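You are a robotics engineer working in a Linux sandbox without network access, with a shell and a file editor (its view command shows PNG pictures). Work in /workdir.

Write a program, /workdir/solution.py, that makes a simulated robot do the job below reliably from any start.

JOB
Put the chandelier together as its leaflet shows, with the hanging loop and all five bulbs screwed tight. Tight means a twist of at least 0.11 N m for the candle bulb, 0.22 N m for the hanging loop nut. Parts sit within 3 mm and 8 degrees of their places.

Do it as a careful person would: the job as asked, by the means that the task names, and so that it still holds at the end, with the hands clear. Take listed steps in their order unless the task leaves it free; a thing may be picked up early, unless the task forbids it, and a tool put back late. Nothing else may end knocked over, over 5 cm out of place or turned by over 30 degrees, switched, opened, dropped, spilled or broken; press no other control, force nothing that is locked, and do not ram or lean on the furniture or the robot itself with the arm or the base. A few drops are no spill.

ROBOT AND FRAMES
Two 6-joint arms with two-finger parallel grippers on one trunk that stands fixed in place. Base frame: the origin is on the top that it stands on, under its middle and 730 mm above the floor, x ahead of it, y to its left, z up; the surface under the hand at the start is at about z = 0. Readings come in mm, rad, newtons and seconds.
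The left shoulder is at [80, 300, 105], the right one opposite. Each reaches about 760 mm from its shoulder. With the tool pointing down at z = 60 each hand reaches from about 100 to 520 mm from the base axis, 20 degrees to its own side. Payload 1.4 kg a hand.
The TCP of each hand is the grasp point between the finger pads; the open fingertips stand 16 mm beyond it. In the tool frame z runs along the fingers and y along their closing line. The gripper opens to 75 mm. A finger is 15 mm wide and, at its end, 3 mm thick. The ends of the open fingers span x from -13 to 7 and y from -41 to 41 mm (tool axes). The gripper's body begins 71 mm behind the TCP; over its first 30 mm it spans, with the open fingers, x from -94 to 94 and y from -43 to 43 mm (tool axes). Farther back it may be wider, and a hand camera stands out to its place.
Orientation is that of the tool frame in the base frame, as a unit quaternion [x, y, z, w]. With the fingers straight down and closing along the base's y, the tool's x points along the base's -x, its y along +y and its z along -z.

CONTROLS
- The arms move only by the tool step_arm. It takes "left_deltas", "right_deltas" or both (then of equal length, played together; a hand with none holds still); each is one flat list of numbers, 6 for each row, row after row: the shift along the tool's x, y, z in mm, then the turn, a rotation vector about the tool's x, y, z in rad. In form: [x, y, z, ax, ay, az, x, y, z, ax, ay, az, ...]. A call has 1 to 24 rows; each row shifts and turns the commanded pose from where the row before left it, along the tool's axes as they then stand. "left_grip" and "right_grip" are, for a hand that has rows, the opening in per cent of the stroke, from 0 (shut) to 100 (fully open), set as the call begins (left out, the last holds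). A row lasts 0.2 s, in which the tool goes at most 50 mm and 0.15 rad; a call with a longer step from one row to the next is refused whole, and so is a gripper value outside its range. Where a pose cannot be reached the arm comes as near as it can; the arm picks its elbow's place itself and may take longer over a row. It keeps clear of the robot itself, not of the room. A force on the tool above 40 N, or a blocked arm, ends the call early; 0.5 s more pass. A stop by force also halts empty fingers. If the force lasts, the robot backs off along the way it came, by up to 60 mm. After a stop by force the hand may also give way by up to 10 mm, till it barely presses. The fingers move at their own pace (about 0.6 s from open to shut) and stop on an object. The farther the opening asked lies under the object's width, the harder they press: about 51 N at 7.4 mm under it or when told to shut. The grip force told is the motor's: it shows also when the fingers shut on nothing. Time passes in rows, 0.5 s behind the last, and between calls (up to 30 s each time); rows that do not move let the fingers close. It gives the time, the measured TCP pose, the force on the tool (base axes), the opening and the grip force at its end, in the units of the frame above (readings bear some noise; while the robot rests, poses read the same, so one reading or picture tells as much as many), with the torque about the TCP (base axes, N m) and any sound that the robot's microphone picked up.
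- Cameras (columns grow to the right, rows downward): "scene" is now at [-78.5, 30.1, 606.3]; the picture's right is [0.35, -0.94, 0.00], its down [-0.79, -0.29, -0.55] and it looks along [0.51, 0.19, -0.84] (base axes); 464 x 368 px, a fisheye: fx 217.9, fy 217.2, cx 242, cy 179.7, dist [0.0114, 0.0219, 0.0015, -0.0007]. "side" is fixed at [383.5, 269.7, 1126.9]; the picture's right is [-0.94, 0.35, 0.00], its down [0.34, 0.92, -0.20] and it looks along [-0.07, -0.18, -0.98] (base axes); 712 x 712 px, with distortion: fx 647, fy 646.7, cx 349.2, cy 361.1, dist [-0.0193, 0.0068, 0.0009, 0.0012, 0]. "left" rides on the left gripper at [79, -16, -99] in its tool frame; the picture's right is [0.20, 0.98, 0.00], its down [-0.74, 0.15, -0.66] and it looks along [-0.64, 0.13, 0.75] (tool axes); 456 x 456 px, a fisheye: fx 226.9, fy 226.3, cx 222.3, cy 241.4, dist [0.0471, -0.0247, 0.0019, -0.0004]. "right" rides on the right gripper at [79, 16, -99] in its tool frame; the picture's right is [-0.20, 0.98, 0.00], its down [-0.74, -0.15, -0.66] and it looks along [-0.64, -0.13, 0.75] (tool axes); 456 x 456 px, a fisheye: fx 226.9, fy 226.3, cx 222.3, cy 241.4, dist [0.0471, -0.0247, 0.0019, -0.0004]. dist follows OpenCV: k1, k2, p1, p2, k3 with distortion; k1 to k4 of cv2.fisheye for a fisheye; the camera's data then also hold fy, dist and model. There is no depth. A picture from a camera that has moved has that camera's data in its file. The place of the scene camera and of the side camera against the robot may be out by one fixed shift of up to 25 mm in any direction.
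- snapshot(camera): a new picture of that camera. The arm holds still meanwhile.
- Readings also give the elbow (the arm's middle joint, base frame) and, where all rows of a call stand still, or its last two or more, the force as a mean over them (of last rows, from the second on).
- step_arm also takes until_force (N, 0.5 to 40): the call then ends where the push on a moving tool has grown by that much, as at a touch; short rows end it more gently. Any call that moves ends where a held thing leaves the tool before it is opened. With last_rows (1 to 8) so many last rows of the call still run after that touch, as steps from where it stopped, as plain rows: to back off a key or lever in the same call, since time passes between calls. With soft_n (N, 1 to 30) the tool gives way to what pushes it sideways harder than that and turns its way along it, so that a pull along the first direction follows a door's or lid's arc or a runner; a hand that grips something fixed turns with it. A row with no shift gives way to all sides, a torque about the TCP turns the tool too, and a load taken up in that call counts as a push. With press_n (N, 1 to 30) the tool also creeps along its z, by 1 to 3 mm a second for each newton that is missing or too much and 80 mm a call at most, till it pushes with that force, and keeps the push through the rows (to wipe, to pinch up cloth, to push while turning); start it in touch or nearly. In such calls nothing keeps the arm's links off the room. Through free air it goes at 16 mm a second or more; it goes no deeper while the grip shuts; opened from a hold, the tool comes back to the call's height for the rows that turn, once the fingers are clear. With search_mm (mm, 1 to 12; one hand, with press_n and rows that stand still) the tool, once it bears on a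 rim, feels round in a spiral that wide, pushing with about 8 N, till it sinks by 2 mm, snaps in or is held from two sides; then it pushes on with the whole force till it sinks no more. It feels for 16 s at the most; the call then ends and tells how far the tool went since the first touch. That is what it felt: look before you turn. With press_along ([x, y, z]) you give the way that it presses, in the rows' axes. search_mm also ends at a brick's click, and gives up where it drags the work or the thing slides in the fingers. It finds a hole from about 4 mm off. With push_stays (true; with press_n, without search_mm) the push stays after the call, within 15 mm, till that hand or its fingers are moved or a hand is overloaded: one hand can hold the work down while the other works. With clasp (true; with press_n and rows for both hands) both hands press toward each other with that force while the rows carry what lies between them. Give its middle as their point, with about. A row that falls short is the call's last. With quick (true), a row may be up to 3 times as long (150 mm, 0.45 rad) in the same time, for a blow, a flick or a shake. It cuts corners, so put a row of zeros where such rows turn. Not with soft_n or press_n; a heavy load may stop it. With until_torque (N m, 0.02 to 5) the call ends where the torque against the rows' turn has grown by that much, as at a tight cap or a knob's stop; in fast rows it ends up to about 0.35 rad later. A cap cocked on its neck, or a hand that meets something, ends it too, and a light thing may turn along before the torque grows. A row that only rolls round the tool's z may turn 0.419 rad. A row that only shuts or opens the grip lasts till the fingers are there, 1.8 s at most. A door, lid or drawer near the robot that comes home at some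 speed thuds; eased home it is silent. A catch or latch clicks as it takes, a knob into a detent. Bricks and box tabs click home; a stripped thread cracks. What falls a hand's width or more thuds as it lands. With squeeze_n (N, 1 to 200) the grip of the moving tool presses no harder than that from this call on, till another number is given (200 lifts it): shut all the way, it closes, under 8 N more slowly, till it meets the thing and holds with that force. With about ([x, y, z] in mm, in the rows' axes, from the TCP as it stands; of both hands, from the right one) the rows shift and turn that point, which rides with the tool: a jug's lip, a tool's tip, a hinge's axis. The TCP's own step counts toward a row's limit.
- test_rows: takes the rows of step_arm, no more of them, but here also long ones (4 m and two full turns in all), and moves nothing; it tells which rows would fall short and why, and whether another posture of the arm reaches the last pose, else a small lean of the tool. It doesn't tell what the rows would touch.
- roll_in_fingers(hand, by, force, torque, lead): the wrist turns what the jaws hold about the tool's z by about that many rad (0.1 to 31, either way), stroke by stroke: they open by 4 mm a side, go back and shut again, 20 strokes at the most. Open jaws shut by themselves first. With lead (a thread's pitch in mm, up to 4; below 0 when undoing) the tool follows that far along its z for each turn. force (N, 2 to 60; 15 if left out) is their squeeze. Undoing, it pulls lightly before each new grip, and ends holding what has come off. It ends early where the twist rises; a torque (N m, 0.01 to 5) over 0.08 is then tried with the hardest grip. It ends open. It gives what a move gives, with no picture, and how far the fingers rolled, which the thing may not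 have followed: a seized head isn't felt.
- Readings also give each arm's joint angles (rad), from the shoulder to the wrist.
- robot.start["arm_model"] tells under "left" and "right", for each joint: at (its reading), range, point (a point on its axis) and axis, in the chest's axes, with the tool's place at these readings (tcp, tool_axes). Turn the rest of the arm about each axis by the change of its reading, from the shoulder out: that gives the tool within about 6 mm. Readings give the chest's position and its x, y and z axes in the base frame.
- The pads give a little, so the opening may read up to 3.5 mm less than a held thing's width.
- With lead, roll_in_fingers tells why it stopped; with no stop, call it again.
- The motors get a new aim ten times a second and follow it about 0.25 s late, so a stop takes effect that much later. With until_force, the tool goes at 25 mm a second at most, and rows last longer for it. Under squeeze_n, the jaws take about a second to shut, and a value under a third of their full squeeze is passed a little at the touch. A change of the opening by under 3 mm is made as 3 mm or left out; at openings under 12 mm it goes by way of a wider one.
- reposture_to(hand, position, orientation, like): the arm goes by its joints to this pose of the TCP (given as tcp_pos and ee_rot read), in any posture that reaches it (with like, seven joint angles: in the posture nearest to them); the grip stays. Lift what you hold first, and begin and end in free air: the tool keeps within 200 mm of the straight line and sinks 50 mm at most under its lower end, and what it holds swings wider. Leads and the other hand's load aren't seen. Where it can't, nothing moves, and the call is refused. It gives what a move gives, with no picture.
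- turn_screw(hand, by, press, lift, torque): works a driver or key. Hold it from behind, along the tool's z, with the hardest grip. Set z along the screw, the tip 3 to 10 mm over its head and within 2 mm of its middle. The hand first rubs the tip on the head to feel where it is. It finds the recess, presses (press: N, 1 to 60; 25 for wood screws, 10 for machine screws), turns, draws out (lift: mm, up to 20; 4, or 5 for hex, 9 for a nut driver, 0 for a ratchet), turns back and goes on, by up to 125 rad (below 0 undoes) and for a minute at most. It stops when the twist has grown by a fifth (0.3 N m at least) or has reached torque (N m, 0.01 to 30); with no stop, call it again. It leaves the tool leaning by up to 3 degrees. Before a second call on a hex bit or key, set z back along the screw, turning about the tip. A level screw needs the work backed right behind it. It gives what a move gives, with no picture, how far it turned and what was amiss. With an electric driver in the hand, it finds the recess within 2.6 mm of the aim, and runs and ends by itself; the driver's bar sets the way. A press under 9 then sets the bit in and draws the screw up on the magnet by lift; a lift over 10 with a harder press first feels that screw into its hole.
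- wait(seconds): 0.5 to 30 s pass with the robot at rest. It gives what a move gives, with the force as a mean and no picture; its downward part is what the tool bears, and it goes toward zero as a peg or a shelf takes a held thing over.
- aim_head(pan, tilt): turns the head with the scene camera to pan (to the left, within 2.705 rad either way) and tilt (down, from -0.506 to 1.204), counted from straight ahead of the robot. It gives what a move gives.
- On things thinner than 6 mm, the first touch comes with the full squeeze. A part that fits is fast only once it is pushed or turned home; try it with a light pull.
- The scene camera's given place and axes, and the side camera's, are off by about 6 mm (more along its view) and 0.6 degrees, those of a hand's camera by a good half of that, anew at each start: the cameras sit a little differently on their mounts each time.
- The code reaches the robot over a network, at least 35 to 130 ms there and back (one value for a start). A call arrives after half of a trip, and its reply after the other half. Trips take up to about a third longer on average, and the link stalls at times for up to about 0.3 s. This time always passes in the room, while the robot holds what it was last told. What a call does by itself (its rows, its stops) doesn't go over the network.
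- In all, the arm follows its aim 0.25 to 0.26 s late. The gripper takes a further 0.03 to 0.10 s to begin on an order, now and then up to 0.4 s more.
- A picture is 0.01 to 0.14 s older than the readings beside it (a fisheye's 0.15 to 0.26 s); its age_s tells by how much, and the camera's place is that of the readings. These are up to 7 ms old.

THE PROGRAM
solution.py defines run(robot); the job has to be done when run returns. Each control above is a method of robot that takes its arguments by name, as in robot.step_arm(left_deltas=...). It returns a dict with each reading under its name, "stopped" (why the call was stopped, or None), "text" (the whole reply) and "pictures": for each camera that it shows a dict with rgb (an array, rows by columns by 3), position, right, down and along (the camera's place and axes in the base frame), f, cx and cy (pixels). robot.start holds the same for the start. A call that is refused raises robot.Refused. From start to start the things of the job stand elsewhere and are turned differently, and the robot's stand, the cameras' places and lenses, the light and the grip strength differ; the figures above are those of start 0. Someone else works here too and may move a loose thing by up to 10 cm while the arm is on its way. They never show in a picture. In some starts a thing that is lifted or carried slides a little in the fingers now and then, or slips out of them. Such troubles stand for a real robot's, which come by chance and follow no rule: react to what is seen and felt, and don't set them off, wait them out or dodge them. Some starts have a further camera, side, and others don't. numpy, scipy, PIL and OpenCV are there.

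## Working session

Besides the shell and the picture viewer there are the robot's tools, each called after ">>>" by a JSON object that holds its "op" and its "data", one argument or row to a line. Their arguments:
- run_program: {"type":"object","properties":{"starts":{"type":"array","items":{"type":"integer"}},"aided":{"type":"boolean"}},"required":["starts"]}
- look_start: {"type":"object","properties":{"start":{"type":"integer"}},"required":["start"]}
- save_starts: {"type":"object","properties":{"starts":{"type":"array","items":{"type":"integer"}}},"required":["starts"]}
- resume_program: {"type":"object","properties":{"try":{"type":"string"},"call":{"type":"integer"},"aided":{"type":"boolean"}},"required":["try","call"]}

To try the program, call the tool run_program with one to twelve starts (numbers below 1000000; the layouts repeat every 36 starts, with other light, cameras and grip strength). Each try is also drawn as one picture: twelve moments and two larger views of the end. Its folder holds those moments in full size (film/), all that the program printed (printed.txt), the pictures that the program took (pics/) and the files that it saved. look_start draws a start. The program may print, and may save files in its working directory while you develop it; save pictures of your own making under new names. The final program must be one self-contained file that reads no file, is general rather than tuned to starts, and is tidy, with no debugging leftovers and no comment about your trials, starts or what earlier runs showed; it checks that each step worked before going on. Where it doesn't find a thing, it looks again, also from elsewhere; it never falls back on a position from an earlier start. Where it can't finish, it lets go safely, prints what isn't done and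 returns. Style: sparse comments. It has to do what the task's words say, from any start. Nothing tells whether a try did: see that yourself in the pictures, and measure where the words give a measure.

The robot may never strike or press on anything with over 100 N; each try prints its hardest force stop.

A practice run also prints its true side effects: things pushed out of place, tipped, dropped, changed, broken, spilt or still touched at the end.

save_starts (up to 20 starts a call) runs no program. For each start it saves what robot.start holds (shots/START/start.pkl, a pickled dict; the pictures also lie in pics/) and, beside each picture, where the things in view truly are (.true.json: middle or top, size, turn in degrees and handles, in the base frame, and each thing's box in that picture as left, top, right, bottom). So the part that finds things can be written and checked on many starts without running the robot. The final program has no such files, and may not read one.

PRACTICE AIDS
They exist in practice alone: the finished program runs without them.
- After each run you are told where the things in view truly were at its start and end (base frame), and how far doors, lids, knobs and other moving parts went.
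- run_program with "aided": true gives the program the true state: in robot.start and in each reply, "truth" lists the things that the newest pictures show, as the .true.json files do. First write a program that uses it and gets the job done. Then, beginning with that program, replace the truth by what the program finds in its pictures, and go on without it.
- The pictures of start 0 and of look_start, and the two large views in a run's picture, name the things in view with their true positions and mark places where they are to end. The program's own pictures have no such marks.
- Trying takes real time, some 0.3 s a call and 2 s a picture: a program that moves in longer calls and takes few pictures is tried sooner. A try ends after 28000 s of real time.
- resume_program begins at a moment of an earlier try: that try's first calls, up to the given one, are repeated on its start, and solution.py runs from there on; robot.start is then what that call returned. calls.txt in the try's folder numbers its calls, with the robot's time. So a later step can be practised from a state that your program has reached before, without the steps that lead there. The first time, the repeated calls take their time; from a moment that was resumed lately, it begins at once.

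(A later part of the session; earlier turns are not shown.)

```bash
cd /workdir && cat src/d_vision.py src/e_model.py
```

```text
# ---------------------------------------------------------------- pictures and edges

LENS_RADIUS = 256
LINEAR = ((np.arange(256) / 255) ** 2.2).astype(np.float32)
RANDOM = np.random.default_rng(0)

# Per finish: mean and spread of warmth, tint and lightness, relative to the wood of the work top.
COLOURS = np.float32([
    [-0.6, -0.11, -2.6, 0.45, 0.09, 0.6], [-1.2, -0.04, -2.6, 0.3, 0.06, 0.55], [-0.85, -0.01, -0.5, 0.25, 0.04, 0.7],
    [0.85, 0.23, -1.1, 0.38, 0.1, 0.8], [-0.57, 0.05, 0.1, 0.15, 0.035, 1.05], [-0.88, 0.02, 1.1, 0.1, 0.025, 0.6],
    [0.4, -0.15, -1.3, 0.22, 0.045, 0.6], [-0.8, 0.42, -0.1, 0.15, 0.07, 0.75], [-0.19, 0.03, 0.5, 0.14, 0.03, 0.75],
    [0, 0, -0.1, 0.15, 0.03, 0.7], [-1.33, 0, -1.7, 0.2, 0.04, 0.6], [-0.95, 0.01, 1.2, 0.22, 0.04, 0.6]])
COMMON = np.float32([1, 1, 0.3, 1, 1, 1, 1, 1, 1, 8, 1, 0.01])
USUAL_WOOD = np.float32([1.0, 0.01, -2.0])


def hues(linear):
    return np.log(linear + np.float32(0.003)) @ np.float32([[1, -0.6, 0], [0.12, 1, 1], [-1, -0.4, 0]])


def misfit_of(colour, finish):
    """Squared distance of colours from a finish, in units of its spread."""
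    return (((colour - COLOURS[finish, ..., :3]) / COLOURS[finish, ..., 3:]) ** 2).sum(-1)


class View:
    """A fisheye picture and the pose of its camera (x right, y down, z ahead)."""

    def __init__(self, picture, pose=None):
        self.rgb = np.ascontiguousarray(picture["rgb"])
        self.focal = np.array([picture["f"], picture.get("fy", picture["f"])])
        self.middle = np.array([picture["cx"], picture["cy"]])
        self.bend = np.r_[1, picture.get("dist", [0] * 4)[:4]][::-1]
        u, _, v = np.linalg.svd(np.stack([picture[k] for k in ("right", "down", "along")], 1))
        self.told = shift(picture["position"])
        self.told[:3, :3] = u @ v
        self.pose = self.told if pose is None else pose
        self.blockers, self.wood = [], USUAL_WOOD

    @property
    def eye(self):
        return self.pose[:3, 3]

    def project(self, points):
        p = (points - self.eye) @ self.pose[:3, :3]
        r = np.hypot(p[..., 0], p[..., 1]) + 1e-9
        theta = np.minimum(np.arctan2(r, p[..., 2]), 1.6)
        return self.middle + self.focal * p[..., :2] * (theta * np.polyval(self.bend, theta ** 2) / r)[..., None]

    def rays(self, pixels):
        p = (np.asarray(pixels, float) - self.middle) / self.focal
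        r = norm(p, axis=-1)
        theta = r
        for _ in range(8):
            theta = r / np.polyval(self.bend, theta ** 2)
        local = np.concatenate([unit(p) * np.sin(theta)[..., None], np.cos(theta)[..., None]], -1)
        return local @ self.pose[:3, :3].T

    def shows(self, pixels, margin=4):
        size = np.array(self.rgb.shape[1::-1])
        return ((pixels > margin) & (pixels < size - 1 - margin)).all(-1) & (
            norm(pixels - self.middle, axis=-1) < LENS_RADIUS - margin)

    def sees(self, points, others=()):
        seen = self.shows(self.project(points))
        for other in (*self.blockers, *others):
            if seen.any():
                seen[seen] = ~other.hides(points[seen], self.eye, -0.5)
        return seen

    def sample(self, pixels):
        """Linear light at these pixels."""
        flat = pixels.reshape(len(pixels), -1, 2).astype(np.float32)
        out = cv2.remap(cv2.LUT(self.rgb, LINEAR), flat, None, cv2.INTER_LINEAR, borderMode=cv2.BORDER_REPLICATE)
        return out.reshape(pixels.shape[:-1] + (3,))

    def wood_colour(self):
        """The colour of the work top, if enough of it shows."""
        spots = np.mgrid[200:520:18, -300:380:18, 6:7].reshape(3, -1).T.astype(float)
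        spots = spots[self.sees(spots) & (norm(spots - self.eye, axis=1) < 600)]
        if len(spots) < 100:
            return None
        colours = hues(self.sample(self.project(spots)))
        return np.median(colours[colours[:, 0] >= np.percentile(colours[:, 0], 20)], 0)

    @cached_property
    def chances(self):
        """For each finish, how likely each pixel is to show it (0 to 255)."""
        colour = hues(cv2.GaussianBlur(cv2.LUT(self.rgb, LINEAR), (0, 0), 0.8)) - self.wood
        odds = np.array([COMMON[f] / COLOURS[f, 3:].prod() * (1 + misfit_of(colour, f) / 10) ** -6.5
                         for f in range(len(COLOURS))])
        return (255 * odds / (odds.sum(0) + 0.1)).astype(np.uint8)

    def chance(self, finishes):
        return self.chances[list(finishes)].sum(0, dtype=np.float32) / 255


def outline_in(view, thing, others=(), spacing=3.0):
    """The visible edges of thing in view, in world axes."""
    eye = view.eye
    step = max(spacing * norm(thing.centre - eye) / view.focal[0], 0.8)
    p, n, crease, finish = thing.shape.outline(apply(inverse(thing.pose), eye), step)
    p, n = apply(thing.pose, p), n @ thing.pose[:3, :3].T
    keep = np.flatnonzero(view.sees(p, [o for o in others if o is not thing]))
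    keep = keep[~thing.hides(p[keep], eye)]
    return p[keep], n[keep], crease[keep], finish[keep]


class Edges:
    """Edge strength across a thing's predicted outline, at offsets of up to reach pixels."""

    def __init__(self, view, thing, reach, others=(), spacing=3.0):
        self.view, self.thing = view, thing
        self.points, self.normals, self.crease, self.finish = outline_in(view, thing, others, spacing)
        self.scale = norm(self.points - view.eye, axis=1) / view.focal[0]
        reach = np.ceil(reach * 2) / 2
        self.offsets = np.arange(-reach, reach + 0.1, 0.5)
        self.count = len(self.points)
        if not self.count:
            self.strength = self.places = np.zeros((0, len(self.offsets)))
            return
        base = view.project(self.points)
        across = view.project(self.points + self.normals * self.scale[:, None]) - base
        lengthwise = unit(across[:, ::-1] * [1, -1])
        steps = np.arange(-reach - 2.5, reach + 2.6, 0.5)
        pixels = base[:, None] + steps[:, None] * across[:, None]
        light = view.sample(pixels[:, :, None] + np.array([-1, 0, 1])[:, None] * lengthwise[:, None, None]).mean(2)
        size = norm(light[:, 6:-2] - light[:, 2:-6], axis=-1)
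        before, at, after = size[:, :-2], size[:, 1:-1], size[:, 2:]
        peak = (at >= before) & (at > after)
        self.places = self.offsets + np.clip(0.25 * (before - after) / (before - 2 * at + after - 1e-9), -0.3, 0.3)
        contrast = at / (0.004 + 0.22 * np.maximum(light[:, 3:-7], light[:, 7:-3]).mean(-1))
        colour = hues(light) - view.wood
        self.inner, self.outer = colour[:, 1:-9], colour[:, 9:-1]
        misfit = misfit_of(colour, self.finish[:, None])
        inner, outer = misfit[:, 1:-9], misfit[:, 9:-1]
        likely = 1 / (1 + (inner / 12) ** 2) / (1 + np.clip(inner - outer, 0, 20) / 3)
        likely[self.crease] = 0.4
        self.strength = peak * contrast ** 2 / (1 + contrast ** 2) * likely * view.shows(pixels[:, 5:-5], 2)

    def rates(self, pivot):
        """Pixels of offset for a shift of the thing and a turn of it about pivot."""
        return np.c_[self.normals, np.cross(self.points - pivot, self.normals)] / self.scale[:, None]

    def score(self, moved, blur):
        """Summed strength for each row of predicted offsets."""
        table = np.pad(self.strength, ((0, 0), (1, 1))).astype(np.float32)
        sharp = table.copy()
        for k in range(1, min(int(5 * blur), len(self.offsets))):
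            fade = np.float32(np.exp(-0.5 * (k / 2 / blur) ** 2))
            np.maximum(table[:, k:], fade * sharp[:, :-k], out=table[:, k:])
            np.maximum(table[:, :-k], fade * sharp[:, k:], out=table[:, :-k])
        table[:, [0, -1]] = 0
        k = np.clip((moved - self.offsets[0]) * 2 + 1.5, 0, table.shape[1] - 1).astype(int)
        return table[np.arange(self.count), k].sum(-1)

    def match(self, moved, width):
        """For predicted offsets, the misfit of the likeliest edge and its weight."""
        misfit = self.places - moved[:, None]
        weight = self.strength / (1 + (misfit / width) ** 2) ** 2
        pick = np.arange(self.count), weight.argmax(1)
        return misfit[pick], weight[pick]


class Fit:
    """Fits unknowns with prior covariance cov to edges, from coarse to fine.

    terms_at(x, reach, spacing) gives pairs of Edges and their pixel rates per unknown.
    """

    def __init__(self, terms_at, cov, reach, trust=1.0):
        self.prior, self.trust = np.linalg.inv(cov), trust
        self.x, self.info = np.zeros(len(cov)), self.prior
        while True:
            self.terms = [t for t in terms_at(self.x, reach, 3.0 if reach < 5 else 4.5) if t[0].count]
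            starts = self.guesses(cov, reach) if reach > 3.5 and self.terms else [np.zeros(len(cov))]
            widths = np.geomspace(np.clip(reach / 3, 1.2, 2.5), 1.0, 6)
            _, step, self.info = max((self.descend(s, widths) for s in starts), key=lambda r: r[0])
            self.x = self.x + step
            if reach <= 2.5:
                break
            reach = 2.5 if reach < 8 else 4.0
            cov = np.linalg.inv(self.prior + (self.info - self.prior) / 500)
        self.weights = [edges.match(rates @ step, 1.0)[1] for edges, rates in self.terms]

    def guesses(self, cov, reach):
        steps = RANDOM.standard_normal((int(12 * reach ** 2), len(cov))) @ np.linalg.cholesky(cov).T
        steps[0] = 0
        score = sum(edges.score(steps @ rates.T, max(reach / 5, 1)) for edges, rates in self.terms)
        return [steps[0], *steps[np.argsort(-score)[:4]]]

    def descend(self, step, widths):
        for width in widths:
            info, pull, total = self.prior.copy(), -self.prior @ self.x, 0
            for edges, rates in self.terms:
                moved = rates @ step
                misfit, weight = edges.match(moved, width)
                weighted = rates.T * weight * self.trust
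                info += weighted @ rates
                pull += weighted @ (misfit + moved)
                total += weight.sum()
            step = np.linalg.solve(info, pull)
        return total - 0.5 * (self.x + step) @ self.prior @ (self.x + step), step, info

    def support(self, shape=None, view=None):
        """The share of the visible outline that lies on edges, and its number of points."""
        found = [w[~e.crease] for (e, _), w in zip(self.terms, self.weights)
                 if shape in (None, e.thing.shape) and view in (None, e.view)]
        found = np.concatenate(found + [[]])
        return found.sum() / max(len(found), 1), len(found)


# ---------------------------------------------------------------- what the arms truly do

ZERO, SAG, PLAY, BASE, MOUNT, LOCAL = (slice(6 * i, 6 * i + 6) for i in range(6))
USUAL_ERRORS = np.r_[[0] * 6, 0, 1, 2, 6, 13, 20, -3.5, -1, -0.6, -1.6, -2, -2, 0, 0, 0, 0, -10, 0, [0] * 12] / 1000
ERROR_SPREAD = np.r_[0.018, 0.015, 0.022, 0.035, 0.04, 0.05, 1e-5, 0.001, 0.003, 0.005, 0.008, 0.02, [0.001] * 6,
                     2.5, 2.5, 2.5, [0.009] * 3, 3, 3, 8, [0.006] * 3, 0.001, 0.001, 0.0012, 0.002, 0.002, 0.002]
MASSES = [(1, 1.3, (0, 0, 132)), (2, 1.0, (122, 0, 30)), (3, 0.45, (0, 0, -44)), (4, 0.35, (0, 0, 0)),
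          (5, 0.75, (-9, 0, -76))]


def load(side, q):
    """The torque of gravity on each joint, in N m."""
    poses = link_poses(side, q)
    torque = np.zeros(6)
    for link, mass, centre in MASSES:
        for j in range(link + 1):
            arm = apply(poses[link], centre) - poses[j][:3, 3]
            torque[j] += np.cross(arm, -0.00981 * mass * UP) @ poses[j][:3, AXES[j]]
    return torque


def about(pivot, point):
    """Converts a shift of pivot and a turn about it into those of point."""
    out = np.eye(6)
    out[:3, 3:] = np.cross(point - pivot, np.eye(3))
    return out


class ArmModel:
    """Maps joint readings to true poses, given the arm's errors."""

    def __init__(self, side, mount):
        self.side, self.told_mount = side, mount
        self.errors = USUAL_ERRORS.copy()
        self.q, self.strain, self.opening = np.zeros(6), np.zeros(6), 75.0

    @property
    def base(self):
        pivot = shift(shoulder(self.side) * [1, 1, 0])
        return pivot @ twist(self.errors[BASE]) @ inverse(pivot)

    @property
    def mount(self):
        return self.told_mount @ twist(self.errors[MOUNT])

    @property
    def posture(self):
        """The true joint angles."""
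        return self.q + self.deviation(self.q, self.strain)

    @property
    def tool(self):
        return self.base @ forward(self.side, self.posture)

    def deviation(self, q, strain):
        e = self.errors
        return e[ZERO] + e[SAG] * load(self.side, q) + e[PLAY] * strain + e[LOCAL]

    def joints(self, tool):
        return solve_joints(self.side, inverse(self.base) @ tool, self.errors[ZERO])

    def rates(self, point):
        """How a point that rides on the tool shifts and turns with each error."""
        J = about(forward(self.side, self.q)[:3, 3], point) @ jacobian(self.side, self.q)
        return np.hstack([J, J * load(self.side, self.q), J * self.strain,
                          about(shoulder(self.side) * [1, 1, 0], point), np.zeros((6, 6)), J])

    def body(self, q=None, margin=0.0):
        """The arm as things."""
        poses = self.base @ np.array(link_poses(self.side, self.posture if q is None else q))
        placed = [(UPPER_ARM, poses[1]), (FOREARM, poses[2] @ turn(1, 1.331)), (WRIST, poses[3] @ shift(22, 0, 0)),
                  (CAMERA, poses[6] @ shift(camera_place(self.side) * [0, 1, 0]))]
        return [Thing(*p, margin=margin) for p in placed] + hand_things(poses[6], self.opening, margin)


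class Estimate:
    """A Kalman filter over both arms' errors and the poses of the frame, the board and one part."""
    PLACES = {"left": slice(0, 36), "right": slice(36, 72), "frame": slice(72, 75), "board": slice(75, 78),
              "part": slice(78, 84)}
    SIZE = 84

    def __init__(self, models):
        self.models = models
        self.frame, self.board = Thing(FRAME, EYE, "frame", 1.5), Thing(BOARD, EYE, "board")
        self.landmarks, self.last, self.mounted = [], {}, {}
        self.part, self.holder, self.anchor = None, None, EYE
        self.cov = np.diag(np.r_[ERROR_SPREAD, ERROR_SPREAD, [1, 1, 0.01] * 2, np.ones(6)] ** 2)
        self.set(np.r_[USUAL_ERRORS, USUAL_ERRORS, np.zeros(12)])

    def set(self, x=None):
        self.x = self.x if x is None else x
        for side, model in self.models.items():
            model.errors = self.x[self.PLACES[side]]
        for thing in (self.frame, self.board):
            u, v, yaw = self.x[self.PLACES[thing.kind]]
            thing.pose = shift(u, v, BOARD_TOP) @ turn(2, yaw)
        for thing, seat in self.mounted.items():
            thing.pose = self.frame.pose @ seat
        if self.part:
            self.part.pose = self.carrier() @ moved(self.part, self.anchor, self.x[self.PLACES["part"]])

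    def carrier(self):
        return self.models[self.holder].tool if self.holder else EYE

    def find_mount(self, side, view):
        """Finds from the fingers' silhouettes how a camera sits on its hand."""
        model, k = self.models[side], np.arange(self.SIZE)[self.PLACES[side]][MOUNT]
        hand = hand_things(EYE, model.opening)

        def terms_at(x, reach, spacing):
            view.pose, terms = model.told_mount @ twist(x), []
            for finger in hand[:2]:
                edges = Edges(view, finger, reach, hand, spacing)
                edges.crease |= finger.hides(view.eye + 2.5 * (edges.points + edges.normals - view.eye), view.eye, -0.2)
                edges.strength[edges.crease] = 0
                terms.append((edges, -edges.rates(view.eye) @ np.kron(np.eye(2), view.pose[:3, :3])))
            return terms

        fit = max((Fit(terms_at, self.cov[np.ix_(k, k)], 30, 0.15) for _ in range(3)), key=Fit.support)
        self.x[k], self.cov[np.ix_(k, k)] = fit.x, np.linalg.inv(fit.info)
        self.set()

    def doubt_arm(self, side, times):
        k = np.arange(self.SIZE)[self.PLACES[side]][LOCAL]
        self.cov[k, k] += (times * ERROR_SPREAD[LOCAL]) ** 2

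    def put(self, thing, place, mm):
        self.x[self.PLACES[thing.kind]] = place
        self.set()
        self.doubt(thing, mm)
        if thing not in self.landmarks:
            self.landmarks.append(thing)

    def doubt(self, thing, mm):
        """Allows for a landmark having moved by about so much."""
        k = self.PLACES[thing.kind]
        self.cov[k, k] += np.diag([mm, mm, mm / (150 if thing is self.frame else 400)]) ** 2

    def follow(self, part, holder=None, mm=2.0, rad=0.06):
        """Tracks this part from now on, at rest or in a hand."""
        k = self.PLACES["part"]
        self.part, self.holder = part, holder
        self.x[k] = self.cov[k] = self.cov[:, k] = 0
        self.cov[k, k] = np.eye(6) * 1e-8
        if part:
            self.anchor = inverse(self.carrier()) @ part.pose
            self.doubt_part(mm, rad)

    def doubt_part(self, mm, rad):
        k = self.PLACES["part"]
        self.cov[k, k] += freedom(self.part.kind, inverse(self.carrier()) @ self.part.pose, mm, rad)

    def travel(self, side):
        """The part of an arm's error that depends on its posture fades as it moves."""
        q = self.models[side].q
        keep = np.exp(-norm(q - self.last.get(side, q)) / 0.6 - 0.03)
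        self.last[side] = q
        k = np.arange(self.SIZE)[self.PLACES[side]][LOCAL]
        self.x[k] *= keep
        self.cov[k] *= keep
        self.cov[:, k] *= keep
        self.cov[k, k] += (1 - keep ** 2) * ERROR_SPREAD[LOCAL] ** 2
        self.set()

    def pose_view(self, view):
        model = self.models[view.side]
        tool = model.tool
        view.pose = tool @ model.mount
        view.blockers = hand_things(tool, model.opening) + view.other_arm

    def part_rates(self):
        rates = np.zeros((6, self.SIZE))
        rates[:, self.PLACES["part"]] = np.kron(np.eye(2), self.carrier()[:3, :3])
        if self.holder:
            rates[:, self.PLACES[self.holder]] = self.models[self.holder].rates(self.part.centre)
        return rates

    def terms(self, view, others, reach, spacing):
        self.pose_view(view)
        arm, tracked = self.PLACES[view.side], self.landmarks + [self.part] * bool(self.part)
        others = [*tracked, *self.mounted, *others]
        camera = np.zeros((6, self.SIZE))
        camera[:, arm] = self.models[view.side].rates(view.eye)
        camera[:, arm][:, MOUNT] = np.kron(np.eye(2), view.pose[:3, :3])
        terms = []
        for thing in tracked:
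            edges = Edges(view, thing, reach, [t for t in others if t is not self.board], spacing)
            rates = -edges.rates(view.eye) @ camera
            if thing is self.part:
                rates += edges.rates(thing.centre) @ self.part_rates()
            else:
                rates[:, self.PLACES[thing.kind]] = edges.rates(thing.pose[:3, 3])[:, [0, 1, 5]]
            terms.append((edges, rates))
        return terms

    def trial(self, view, others=()):
        """Fits the landmarks and the part to a picture, without taking the result over."""
        start, cov = self.x.copy(), self.cov

        def terms_at(x, reach, spacing):
            self.set(start + x)
            return self.terms(view, others, reach, spacing)

        spreads = [np.percentile(((r @ cov) * r).sum(1), 80) for e, r in terms_at(0, 0.5, 12) if e.count]
        fit = Fit(terms_at, cov, np.clip(2.5 * np.sqrt(max(spreads, default=0)) + 1.5, 2.5, 24), 0.5)
        self.set(start)
        self.pose_view(view)
        return fit

    def accept(self, view, fit):
        self.set(self.x + fit.x)
        cov = np.linalg.inv(fit.info)
        self.cov = (cov + cov.T) / 2
        self.pose_view(view)
```

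```bash
cd /workdir && cat src/f_search.py src/g_arm.py
```

```text
# ---------------------------------------------------------------- finding things

CELL = 3.0
CORNER = np.array([-30.0, -720.0])
CELLS = (288, 480)
LEVELS = np.arange(6.0, 67, BOARD_TOP)


def plan_points(z, stride=1):
    i, j = (np.mgrid[:CELLS[0]:stride, :CELLS[1]:stride] + (stride - 1) / 2) * CELL
    return np.stack([i + CORNER[0], j + CORNER[1], np.full(i.shape, z)], -1)


class Plan:
    """Level slices through the scene, on which the views vote with the colours they see."""

    def __init__(self, views, levels, others=()):
        self.views, self.levels, self.maps, self.cache = views, levels, [], {}
        middle = plan_points(np.mean(levels), 6)
        self.weights = []
        for view in views:
            near = norm(middle - view.eye, axis=-1)
            seen = near < 750
            seen[seen] = view.sees(middle[seen], others)
            weight = cv2.erode(seen * (view.eye[2] / near * 300 / near) ** 2, np.ones((2, 2)))
            self.weights.append(cv2.resize(weight.astype(np.float32), CELLS[::-1]))
            self.maps.append([view.project(plan_points(z, 4)).astype(np.float32) for z in levels])

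    def slices(self, finishes):
        key = tuple(finishes)
        if key not in self.cache:
            total = np.zeros((len(self.levels), *CELLS), np.float32)
            for view, weight, maps in zip(self.views, self.weights, self.maps):
                chance = view.chance(finishes)
                for layer, pixels in zip(total, maps):
                    layer += weight * cv2.remap(chance, cv2.resize(pixels, CELLS[::-1]), None, cv2.INTER_LINEAR)
            self.cache[key] = total / (sum(self.weights) + 0.05)
        return self.cache[key]

    def vote(self, shape, finishes, attitude, yaws, band=(5, 13)):
        """How well the shape, so posed and turned by the best of yaws, fits at each cell; and that yaw."""
        n = int((shape.radius + norm(apply(attitude, shape.centre)[:2]) + band[1]) / CELL)
        grid = np.mgrid[-n:n + 1, -n:n + 1, :1].transpose(3, 1, 2, 0) * CELL
        d = shape.distance(apply(inverse(attitude), grid + self.levels[:, None, None, None] * UP))
        inside, around = d < 1.5, (d > band[0]) & (d < band[1])
        kernels = (inside / max(inside.sum(), 1) - around / around.sum()).astype(np.float32)
        best, which = np.full(CELLS, -1, np.float32), np.zeros(CELLS, np.float32)
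        for yaw in yaws:
            spin = cv2.getRotationMatrix2D((n, n), np.degrees(yaw), 1)
            score = sum(cv2.filter2D(layer, -1, cv2.warpAffine(k, spin, k.shape), borderType=cv2.BORDER_CONSTANT)
                        for layer, k in zip(self.slices(finishes), kernels) if k.any())
            which[score > best] = yaw
            best = np.maximum(best, score)
        return best, which

    def best_place(self, shape, finishes, z, yaws, allowed=True, band=(5, 13)):
        score, yaw = self.vote(shape, finishes, shift(0, 0, z), yaws, band)
        cell = np.unravel_index((score * allowed).argmax(), CELLS)
        return np.r_[CORNER + np.multiply(cell, CELL), yaw[cell]]


def attitudes(kind, tumbled):
    """The ways a part can rest on a level top, each with the headings worth trying."""
    headings = np.arange(16) * np.pi / 8
    tilts = {"vase": [0, 1.87], "ball": [0, 1.571], "sleeve": [0, 1.571], "bulb": [1.6], "loop": [0, 1.84]}.get(kind, [0])
    if tumbled and kind in ("foot", "vase", "neck", "cup"):
        tilts = tilts + [np.pi]
    out = []
    for tilt in tilts:
        T = turn(1, tilt) @ turn(2, np.pi / 2)
        low = apply(T, SKINS[kind])[:, 2].min()
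        count = 16 if np.sin(tilt) > 0.5 and kind not in ("ball", "sleeve") else 1
        count = 8 if (kind, tilt) in (("loop", 0), ("sleeve", 1.571)) else count
        out.append((shift(-apply(T, SHAPES[kind].centre) * [1, 1, 0] - UP * low) @ T, headings[:count]))
    return out


def on_board(board, points, margin=0.0):
    return (abs(apply(inverse(board.pose), points)[..., :2]) < BOARD_SIZE + margin).all(-1)


def peaks(score, least, count):
    top = (score >= cv2.dilate(score, np.ones((9, 9)))) & (score > least)
    cells = np.argwhere(top)[np.argsort(-score[top])]
    return [tuple(c) for c in cells[:count]]


def candidates(plan, board, kind, allowed, count, tumbled):
    """Likely poses of parts of one kind: for each spot, one pose per attitude, the best first."""
    high = on_board(board, plan_points(0))
    scores, yaws, poses = [], [], []
    for T, headings in attitudes(kind, tumbled):
        low, up = (plan.vote(SHAPES[kind], FINISHES[kind], shift(0, 0, z) @ T, headings) for z in (0, BOARD_TOP))
        scores.append(np.where(high, up[0], low[0]))
        yaws.append(np.where(high, up[1], low[1]))
        poses.append(T)
    out = []
    for i, j in peaks(np.max(scores, 0) * allowed, 0.1, count):
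        found = []
        for score, yaw, T in zip(scores, yaws, poses):
            i0, j0 = max(i - 4, 0), max(j - 4, 0)
            window = score[i0:i + 5, j0:j + 5]
            cell = tuple(np.add(np.unravel_index(window.argmax(), window.shape), (i0, j0)))
            place = shift(*(CORNER + np.multiply(cell, CELL)), BOARD_TOP * high[cell])
            found.append((float(score[cell]), place @ turn(2, yaw[cell]) @ T))
        out.append(sorted(found, key=lambda f: -f[0]))
    return out


def freedom(kind, pose, mm, rad):
    """Covariance of a part's pose; a turn about its own axis matters only for the loop."""
    axis = np.outer(pose[:3, 2], pose[:3, 2])
    cov = np.zeros((6, 6))
    cov[:3, :3] = np.diag(np.ones(3) * mm) ** 2
    cov[3:, 3:] = rad ** 2 * (np.eye(3) - (0 if kind == "loop" else 0.999) * axis)
    return cov


def moved(thing, pose, x):
    """The pose after a shift and a turn about the thing's centre."""
    middle = shift(thing.shape.centre)
    return nudged(pose @ middle, x) @ inverse(middle)


def fit_thing(thing, views, others, cov, reach):
    start = thing.pose

    def terms_at(x, reach, spacing):
        thing.pose = moved(thing, start, x)
        edges = [Edges(view, thing, reach, others, spacing) for view in views]
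        return [(e, e.rates(thing.centre)) for e in edges]

    fit = Fit(terms_at, cov, reach, 0.5)
    thing.pose = moved(thing, start, fit.x)
    return fit


def coloured(thing, views, others=()):
    """The share of a part that shows its own colour."""
    points, shares = apply(thing.pose, SKINS[thing.kind][::2]), []
    for view in views:
        pixels = view.project(points[view.sees(points, [o for o in others if o is not thing])]).round().astype(int)
        shares += list(view.chances[FINISHES[thing.kind][0], pixels[:, 1], pixels[:, 0]] / 255)
    return np.mean(shares) if shares else 0.0


def nearest_views(views, point, others, count):
    probes = point + np.r_[np.eye(3), -np.eye(3)] * 12
    share = np.array([v.sees(probes, others).mean() / norm(v.eye - point) for v in views])
    return [views[i] for i in np.argsort(-share)[:count] if share[i] > 0]


def find_parts(views, board, wanted, known, tumbled=False):
    """Finds up to the wanted number of each kind, beside the known things."""
    known = [t for t in known if t is not board]
    plan = Plan(views, LEVELS, known)
    allowed = cv2.blur(plan.slices([PLY, PINE])[0], (25, 25)) > 0.25
    parts, doubtful, guesses = [], [], []
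    for kind, count in wanted.items():
        spots = candidates(plan, board, kind, allowed, count + (7 if FINISHES[kind] == [BRASS] else 2), tumbled)
        guesses += [(spot[0][0], kind, [T for vote, T in spot if vote > 0.6 * spot[0][0]]) for spot in spots]
    if "cup" in wanted:
        guesses += [(2, "cup", [board.pose @ shift(x, y, 8)]) for x, y in PEGS[3][1]]

    def is_free(part):
        return sum(t.kind == part.kind for t in parts) < wanted[part.kind] and all(
            norm(t.centre - part.centre) > 20 and t.distance(part.centre) > 4 for t in known + parts)

    for vote, kind, poses in sorted(guesses, key=lambda g: -g[0]):
        part, others = Thing(SHAPES[kind], poses[0], kind), known + parts
        if not is_free(part):
            continue
        near = nearest_views(views, part.centre, others, 4)
        if vote == 2:
            parts += [part] if coloured(part, near, others) > 0.4 else []
            continue
        score, part = best_fit(kind, poses, near, others)
        if score > 0.45 and is_free(part):
            parts.append(part)
        elif score > 0.22:
            doubtful.append((score + vote / 2, part))
    for _, part in sorted(doubtful, key=lambda d: -d[0]):
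        if is_free(part):
            parts.append(part)
    return parts


def find_leaflet(views, others):
    front = box((0, -210, 0), (24, 210, 12), PAPER)
    plan = Plan(views, np.array([8.0]), others)
    x, y, yaw = plan.best_place(front, [GLASS, CREAM], 0, np.linspace(-0.6, 0.6, 25), plan_points(0)[..., 0] > 450)
    leaflet = Thing(LEAFLET, shift(x, y, 0) @ turn(2, yaw), "leaflet")
    cov = np.diag([12, 20, 0.1, 1e-3, 1e-3, 0.04]) ** 2
    fit_thing(leaflet, nearest_views(views, leaflet.centre, others, 3), others, cov, 12)
    return leaflet


def best_fit(kind, poses, views, others):
    results, middle = [], shift(SHAPES[kind].centre)
    if kind in ("bulb", "vase"):
        poses = poses + [nudged(T @ middle, np.r_[0, 0, 0, 0, 0, np.pi]) @ inverse(middle) for T in poses if T[2, 2] < 0.5]
    for pose in poses:
        part = Thing(SHAPES[kind], pose, kind)
        for mm, rad, reach in ((4, 0.3 if FINISHES[kind] == [BRASS] else 0.2, 7), (1.5, 0.12, 2.5)):
            fit = fit_thing(part, views, others, freedom(kind, part.pose, mm, rad), reach)
        results.append((fit.support()[0] * np.sqrt(coloured(part, views, others)), part))
    return max(results, key=lambda r: r[0])


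# ---------------------------------------------------------------- moving an arm

BAND = np.array([9, 16, 16, 21, 19, 13]) / 1000
JITTER = np.array([0.9, 2, 2.2, 2, 1.7, 1.8]) / 1000
SUBSETS = np.array(list(itertools.product([0, 1], repeat=6)))
STROKE = 75.0
AMPLE = 30.0


class Stuck(Exception):
    """A step didn't work out."""


class Missing(Stuck):
    """A part isn't where it was thought to be."""

    def __init__(self, part):
        super().__init__(f"lost sight of a {part.kind}")
        self.part = part


def gaps(centres, radii, things, table):
    """For each row of balls, the least room to the things and perhaps the table, up to AMPLE."""
    room = np.minimum(centres[..., 2] - radii + (2 if table else 999), AMPLE)
    low, high = centres.min(1) - radii.max(), centres.max(1) + radii.max()
    for thing in things:
        centre, reach = thing.centre, thing.shape.radius + thing.margin + AMPLE
        rows = np.flatnonzero(norm(np.clip(centre, low, high) - centre, axis=1) < reach)
        i, j = np.nonzero(((centres[rows] - centre) ** 2).sum(-1) < (reach + radii) ** 2)
        if len(i):
            i = rows[i]
            room[i, j] = np.minimum(room[i, j], thing.distance(centres[i, j]) - radii[j] - thing.margin)
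    return room.min(1)


def placed(poses, balls):
    return balls[:, :3] @ np.swapaxes(poses[:, :3, :3], 1, 2) + poses[:, None, :3, 3]


def between(waypoints, step=0.03):
    """Postures close together along straight joint moves."""
    waypoints = np.array(waypoints)
    k, t = spread(abs(np.diff(waypoints, axis=0)).max(1), step)
    return np.vstack([waypoints[k] + t[:, None] * (waypoints[k + 1] - waypoints[k]), waypoints[-1]])


class Arm(ArmModel):
    """An arm that is led by its joints, each of which trails its aim by a dead band."""

    def __init__(self, robot, side):
        super().__init__(side, EYE)
        self.robot, self.reply = robot, robot.start
        self.aim, self.band = self.told_joints(), BAND.copy()
        self.read(robot.start)
        tool = shift(robot.start[side + "_tcp_pos"])
        tool[:3, :3] = Rotation.from_quat(robot.start[side + "_ee_rot"]).as_matrix()
        self.told_mount = inverse(tool) @ View(robot.start["pictures"][side]).told
        self.woods, self.grip = [], STROKE

    def told_joints(self):
        q = np.array(self.reply[self.side + "_joint angles"])[[0, 1, 3, 4, 5, 6]] - np.r_[0, 0, 1, 1, 1, 0] * np.pi / 2
        return q * ([-1, 1, 1, 1, 1, 1] if self.side == "left" else [1, 1, 1, 1, -1, -1])

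    def read(self, reply):
        self.reply = reply
        self.q, self.opening = self.told_joints(), reply[self.side + "_gripper_width"]
        self.strain = np.clip((self.aim - self.q) / 0.012, -1, 1)

    def snap(self):
        view = View(self.robot.snapshot(camera=self.side)["pictures"][self.side])
        self.q = solve_joints(self.side, view.told @ inverse(self.told_mount))[0]
        view.side, view.state = self.side, (self.q, self.strain, self.opening)
        return view

    def clearance(self, qs, things, opening=None, cargo=(), table=True):
        """The room in each posture. Cargo is points that ride on the tool."""
        qs = np.reshape(qs, (-1, 6))
        hand = hand_balls(self.side, self.opening if opening is None else opening)
        hand = np.vstack([hand, np.insert(np.reshape(cargo, (-1, 3)), 3, 0, axis=1)])
        out = [np.zeros(0)]
        for first in range(0, len(qs), 500):
            poses = self.base @ np.array(link_poses(self.side, qs[first:first + 500]))
            groups = [(poses[6], hand)] + [(poses[k], np.array(b, float)) for k, b in LINK_BALLS.items()]
            centres = np.concatenate([placed(*g) for g in groups], 1)
            room = gaps(centres, np.concatenate([b[:, 3] for _, b in groups]), things, table)
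            own = UPPER_ARM.distance(placed(inverse(poses[1]) @ poses[6], hand[::-3])) - hand[::-3, 3]
            out.append(np.minimum(room, own.min(1) - 15))
        return np.concatenate(out)

    def play(self, aims, **options):
        """Runs rows through these aims. Tells whether they ran to their end."""
        for first in range(0, len(aims), 24):
            poses = forward(self.side, [self.aim, *aims[first:first + 24]])
            rows = [untwist(T) for T in inverse(poses[:-1]) @ poses[1:]]
            reply = self.robot.step_arm(**{self.side + "_deltas": np.concatenate(rows).tolist()}, **options)
            self.aim = np.array(aims[first:first + 24][-1])
            self.read(reply)
            if reply["stopped"] or abs(self.aim - self.q).max() > 0.15:
                self.resync()
                return False
        return True

    def resync(self):
        """Sets the aim to where the arm is."""
        self.aim = self.q.copy()
        T = forward(self.side, self.aim)
        try:
            self.read(self.robot.reposture_to(hand=self.side, position=T[:3, 3].tolist(),
                                              orientation=Rotation.from_matrix(T[:3, :3]).as_quat().tolist()))
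        except self.robot.Refused:
            pass

    def move(self, postures, speed=40.0, free=True, **options):
        """Goes through true postures at speed mm a row. In free air it learns the dead bands."""
        aims, last = [self.aim], self.posture
        for goal in postures:
            way = np.sign(goal - last) * (abs(goal - last) > 1e-6)
            for q, slack in [(last, 0.75)] * (speed < 25) + [(goal, 1)]:
                aim = np.clip(q - self.deviation(q, way) + way * self.band * slack, LOW - 0.025, HIGH + 0.025)
                aims.append(np.where((aim - aims[-1]) * way > 0, aim, aims[-1]) if slack < 1 else
                            np.where(way, aim, aims[-1]))
            far, last = abs(goal - last) > 0.01, goal
        fine = np.vstack([self.aim, between(aims, 0.01)])
        poses = forward(self.side, fine)
        shifts = norm(np.diff(poses[:, :3, 3], axis=0), axis=1)
        turns = norm(np.diff(poses[:, :3, :3], axis=0), axis=(1, 2)) / np.sqrt(2)
        time = np.r_[0, np.cumsum(np.maximum(shifts / speed, turns / min(0.135, speed / 100)) + 1e-9)]
        pace = np.ones(int(np.ceil(time[-1])))
        if len(pace) > 2:
            pace = np.r_[0.3, 0.7, pace[2:], 0.7, 0.3]
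        ticks = np.cumsum(pace) / pace.sum() * time[-1]
        rows = np.stack([np.interp(ticks, time, joint) for joint in fine.T], 1)
        done = self.play([*rows, rows[-1]], **options)
        if done and free:
            surplus = np.clip(self.aim - self.q - way * self.band, -0.04, 0.04) * abs(way)
            surplus = np.where(far | (surplus * way > 0.006), surplus, 0)
            self.aim = self.aim - 0.45 * surplus
            self.band = np.clip(self.band + 0.12 * surplus * way, 0.4 * BAND, 2 * BAND)
        return done

    def line(self, goal):
        """Postures that take the tool straight to the goal pose."""
        start = self.tool
        way = offset(start, goal)
        count = int(max(norm(way[:3]) / 15, norm(way[3:]) / 0.1)) + 1
        qs, room = self.joints(np.array([nudged(start, way * (k + 1) / count) for k in range(count)]))
        if room.min() < -0.03:
            raise Stuck("out of reach")
        return qs

    def adjust(self, point, error, tolerance, free=True):
        """Shifts and turns a point of the tool by error, with as few joints as will do."""
        J = about(self.tool[:3, 3], point) @ jacobian(self.side, self.posture) / np.array(tolerance)[:, None]
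        wish = error / tolerance
        A = J * SUBSETS[:, None]
        steps = np.linalg.solve(np.swapaxes(A, 1, 2) @ A + 100 * np.eye(6), (wish @ A)[..., None])[..., 0]
        cost = ((steps @ J.T - wish) ** 2).sum(1) + SUBSETS @ ((J * JITTER) ** 2).sum(0)
        step = steps[cost.argmin()]
        if step.any():
            self.move([self.posture + step], 12, free)
        return step.any()

    def set_grip(self, opening, squeeze=200):
        self.grip = opening
        self.play([self.aim], squeeze_n=squeeze, **{self.side + "_grip": 100 * opening / STROKE})

    def route(self, goal, things, cargo=(), opening=None):
        """Waypoints to a posture that keep clear of things, or None."""
        start = self.posture
        ends = self.clearance([start, goal], things, opening, cargo)

        def is_clear(waypoints, berth):
            for step in (0.25, 0.025):
                qs = between(waypoints, step)
                away = np.stack([abs(qs - start).max(1), abs(qs - goal).max(1)], 1)
                if (self.clearance(qs, things, opening, cargo) < np.minimum((ends - 2 + 60 * away).min(1), berth)).any():
                    return False
            return True

        def lifted(q, count):
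            T = forward(self.side, q)
            ups = [nudged(T, np.r_[RANDOM.normal(0, 50, 2), RANDOM.uniform(20, 260), RANDOM.normal(0, 0.35, 3)])
                   for _ in range(count)]
            qs, room = solve_joints(self.side, np.array(ups), self.errors[ZERO])
            qs = qs[room > 0.03]
            return list(qs[self.clearance(qs, things, opening, cargo) > 12])

        def length(waypoints):
            return abs(np.diff(waypoints, axis=0) * [1.5, 1.5, 1.2, 1, 0.8, 0.7]).max(1).sum()

        for berth, count in ((20, 40), (12, 120), (6, 300)):
            if is_clear([start, goal], berth):
                return [goal]
            first, last = lifted(start, count), lifted(goal, count)
            vias = first + last + lifted((start + goal) / 2, count)
            for via in sorted(vias, key=lambda v: length([start, v, goal]))[:count // 2]:
                if is_clear([start, via, goal], berth):
                    return [via, goal]
            first = [v for v in first[:count // 4] if is_clear([start, v], berth)]
            last = [v for v in last[:count // 4] if is_clear([v, goal], berth)]
            for a, b in sorted(itertools.product(first, last), key=lambda p: length([start, *p, goal]))[:count // 2]:
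                if is_clear([a, b], berth):
                    return [a, b, goal]
        return None
```

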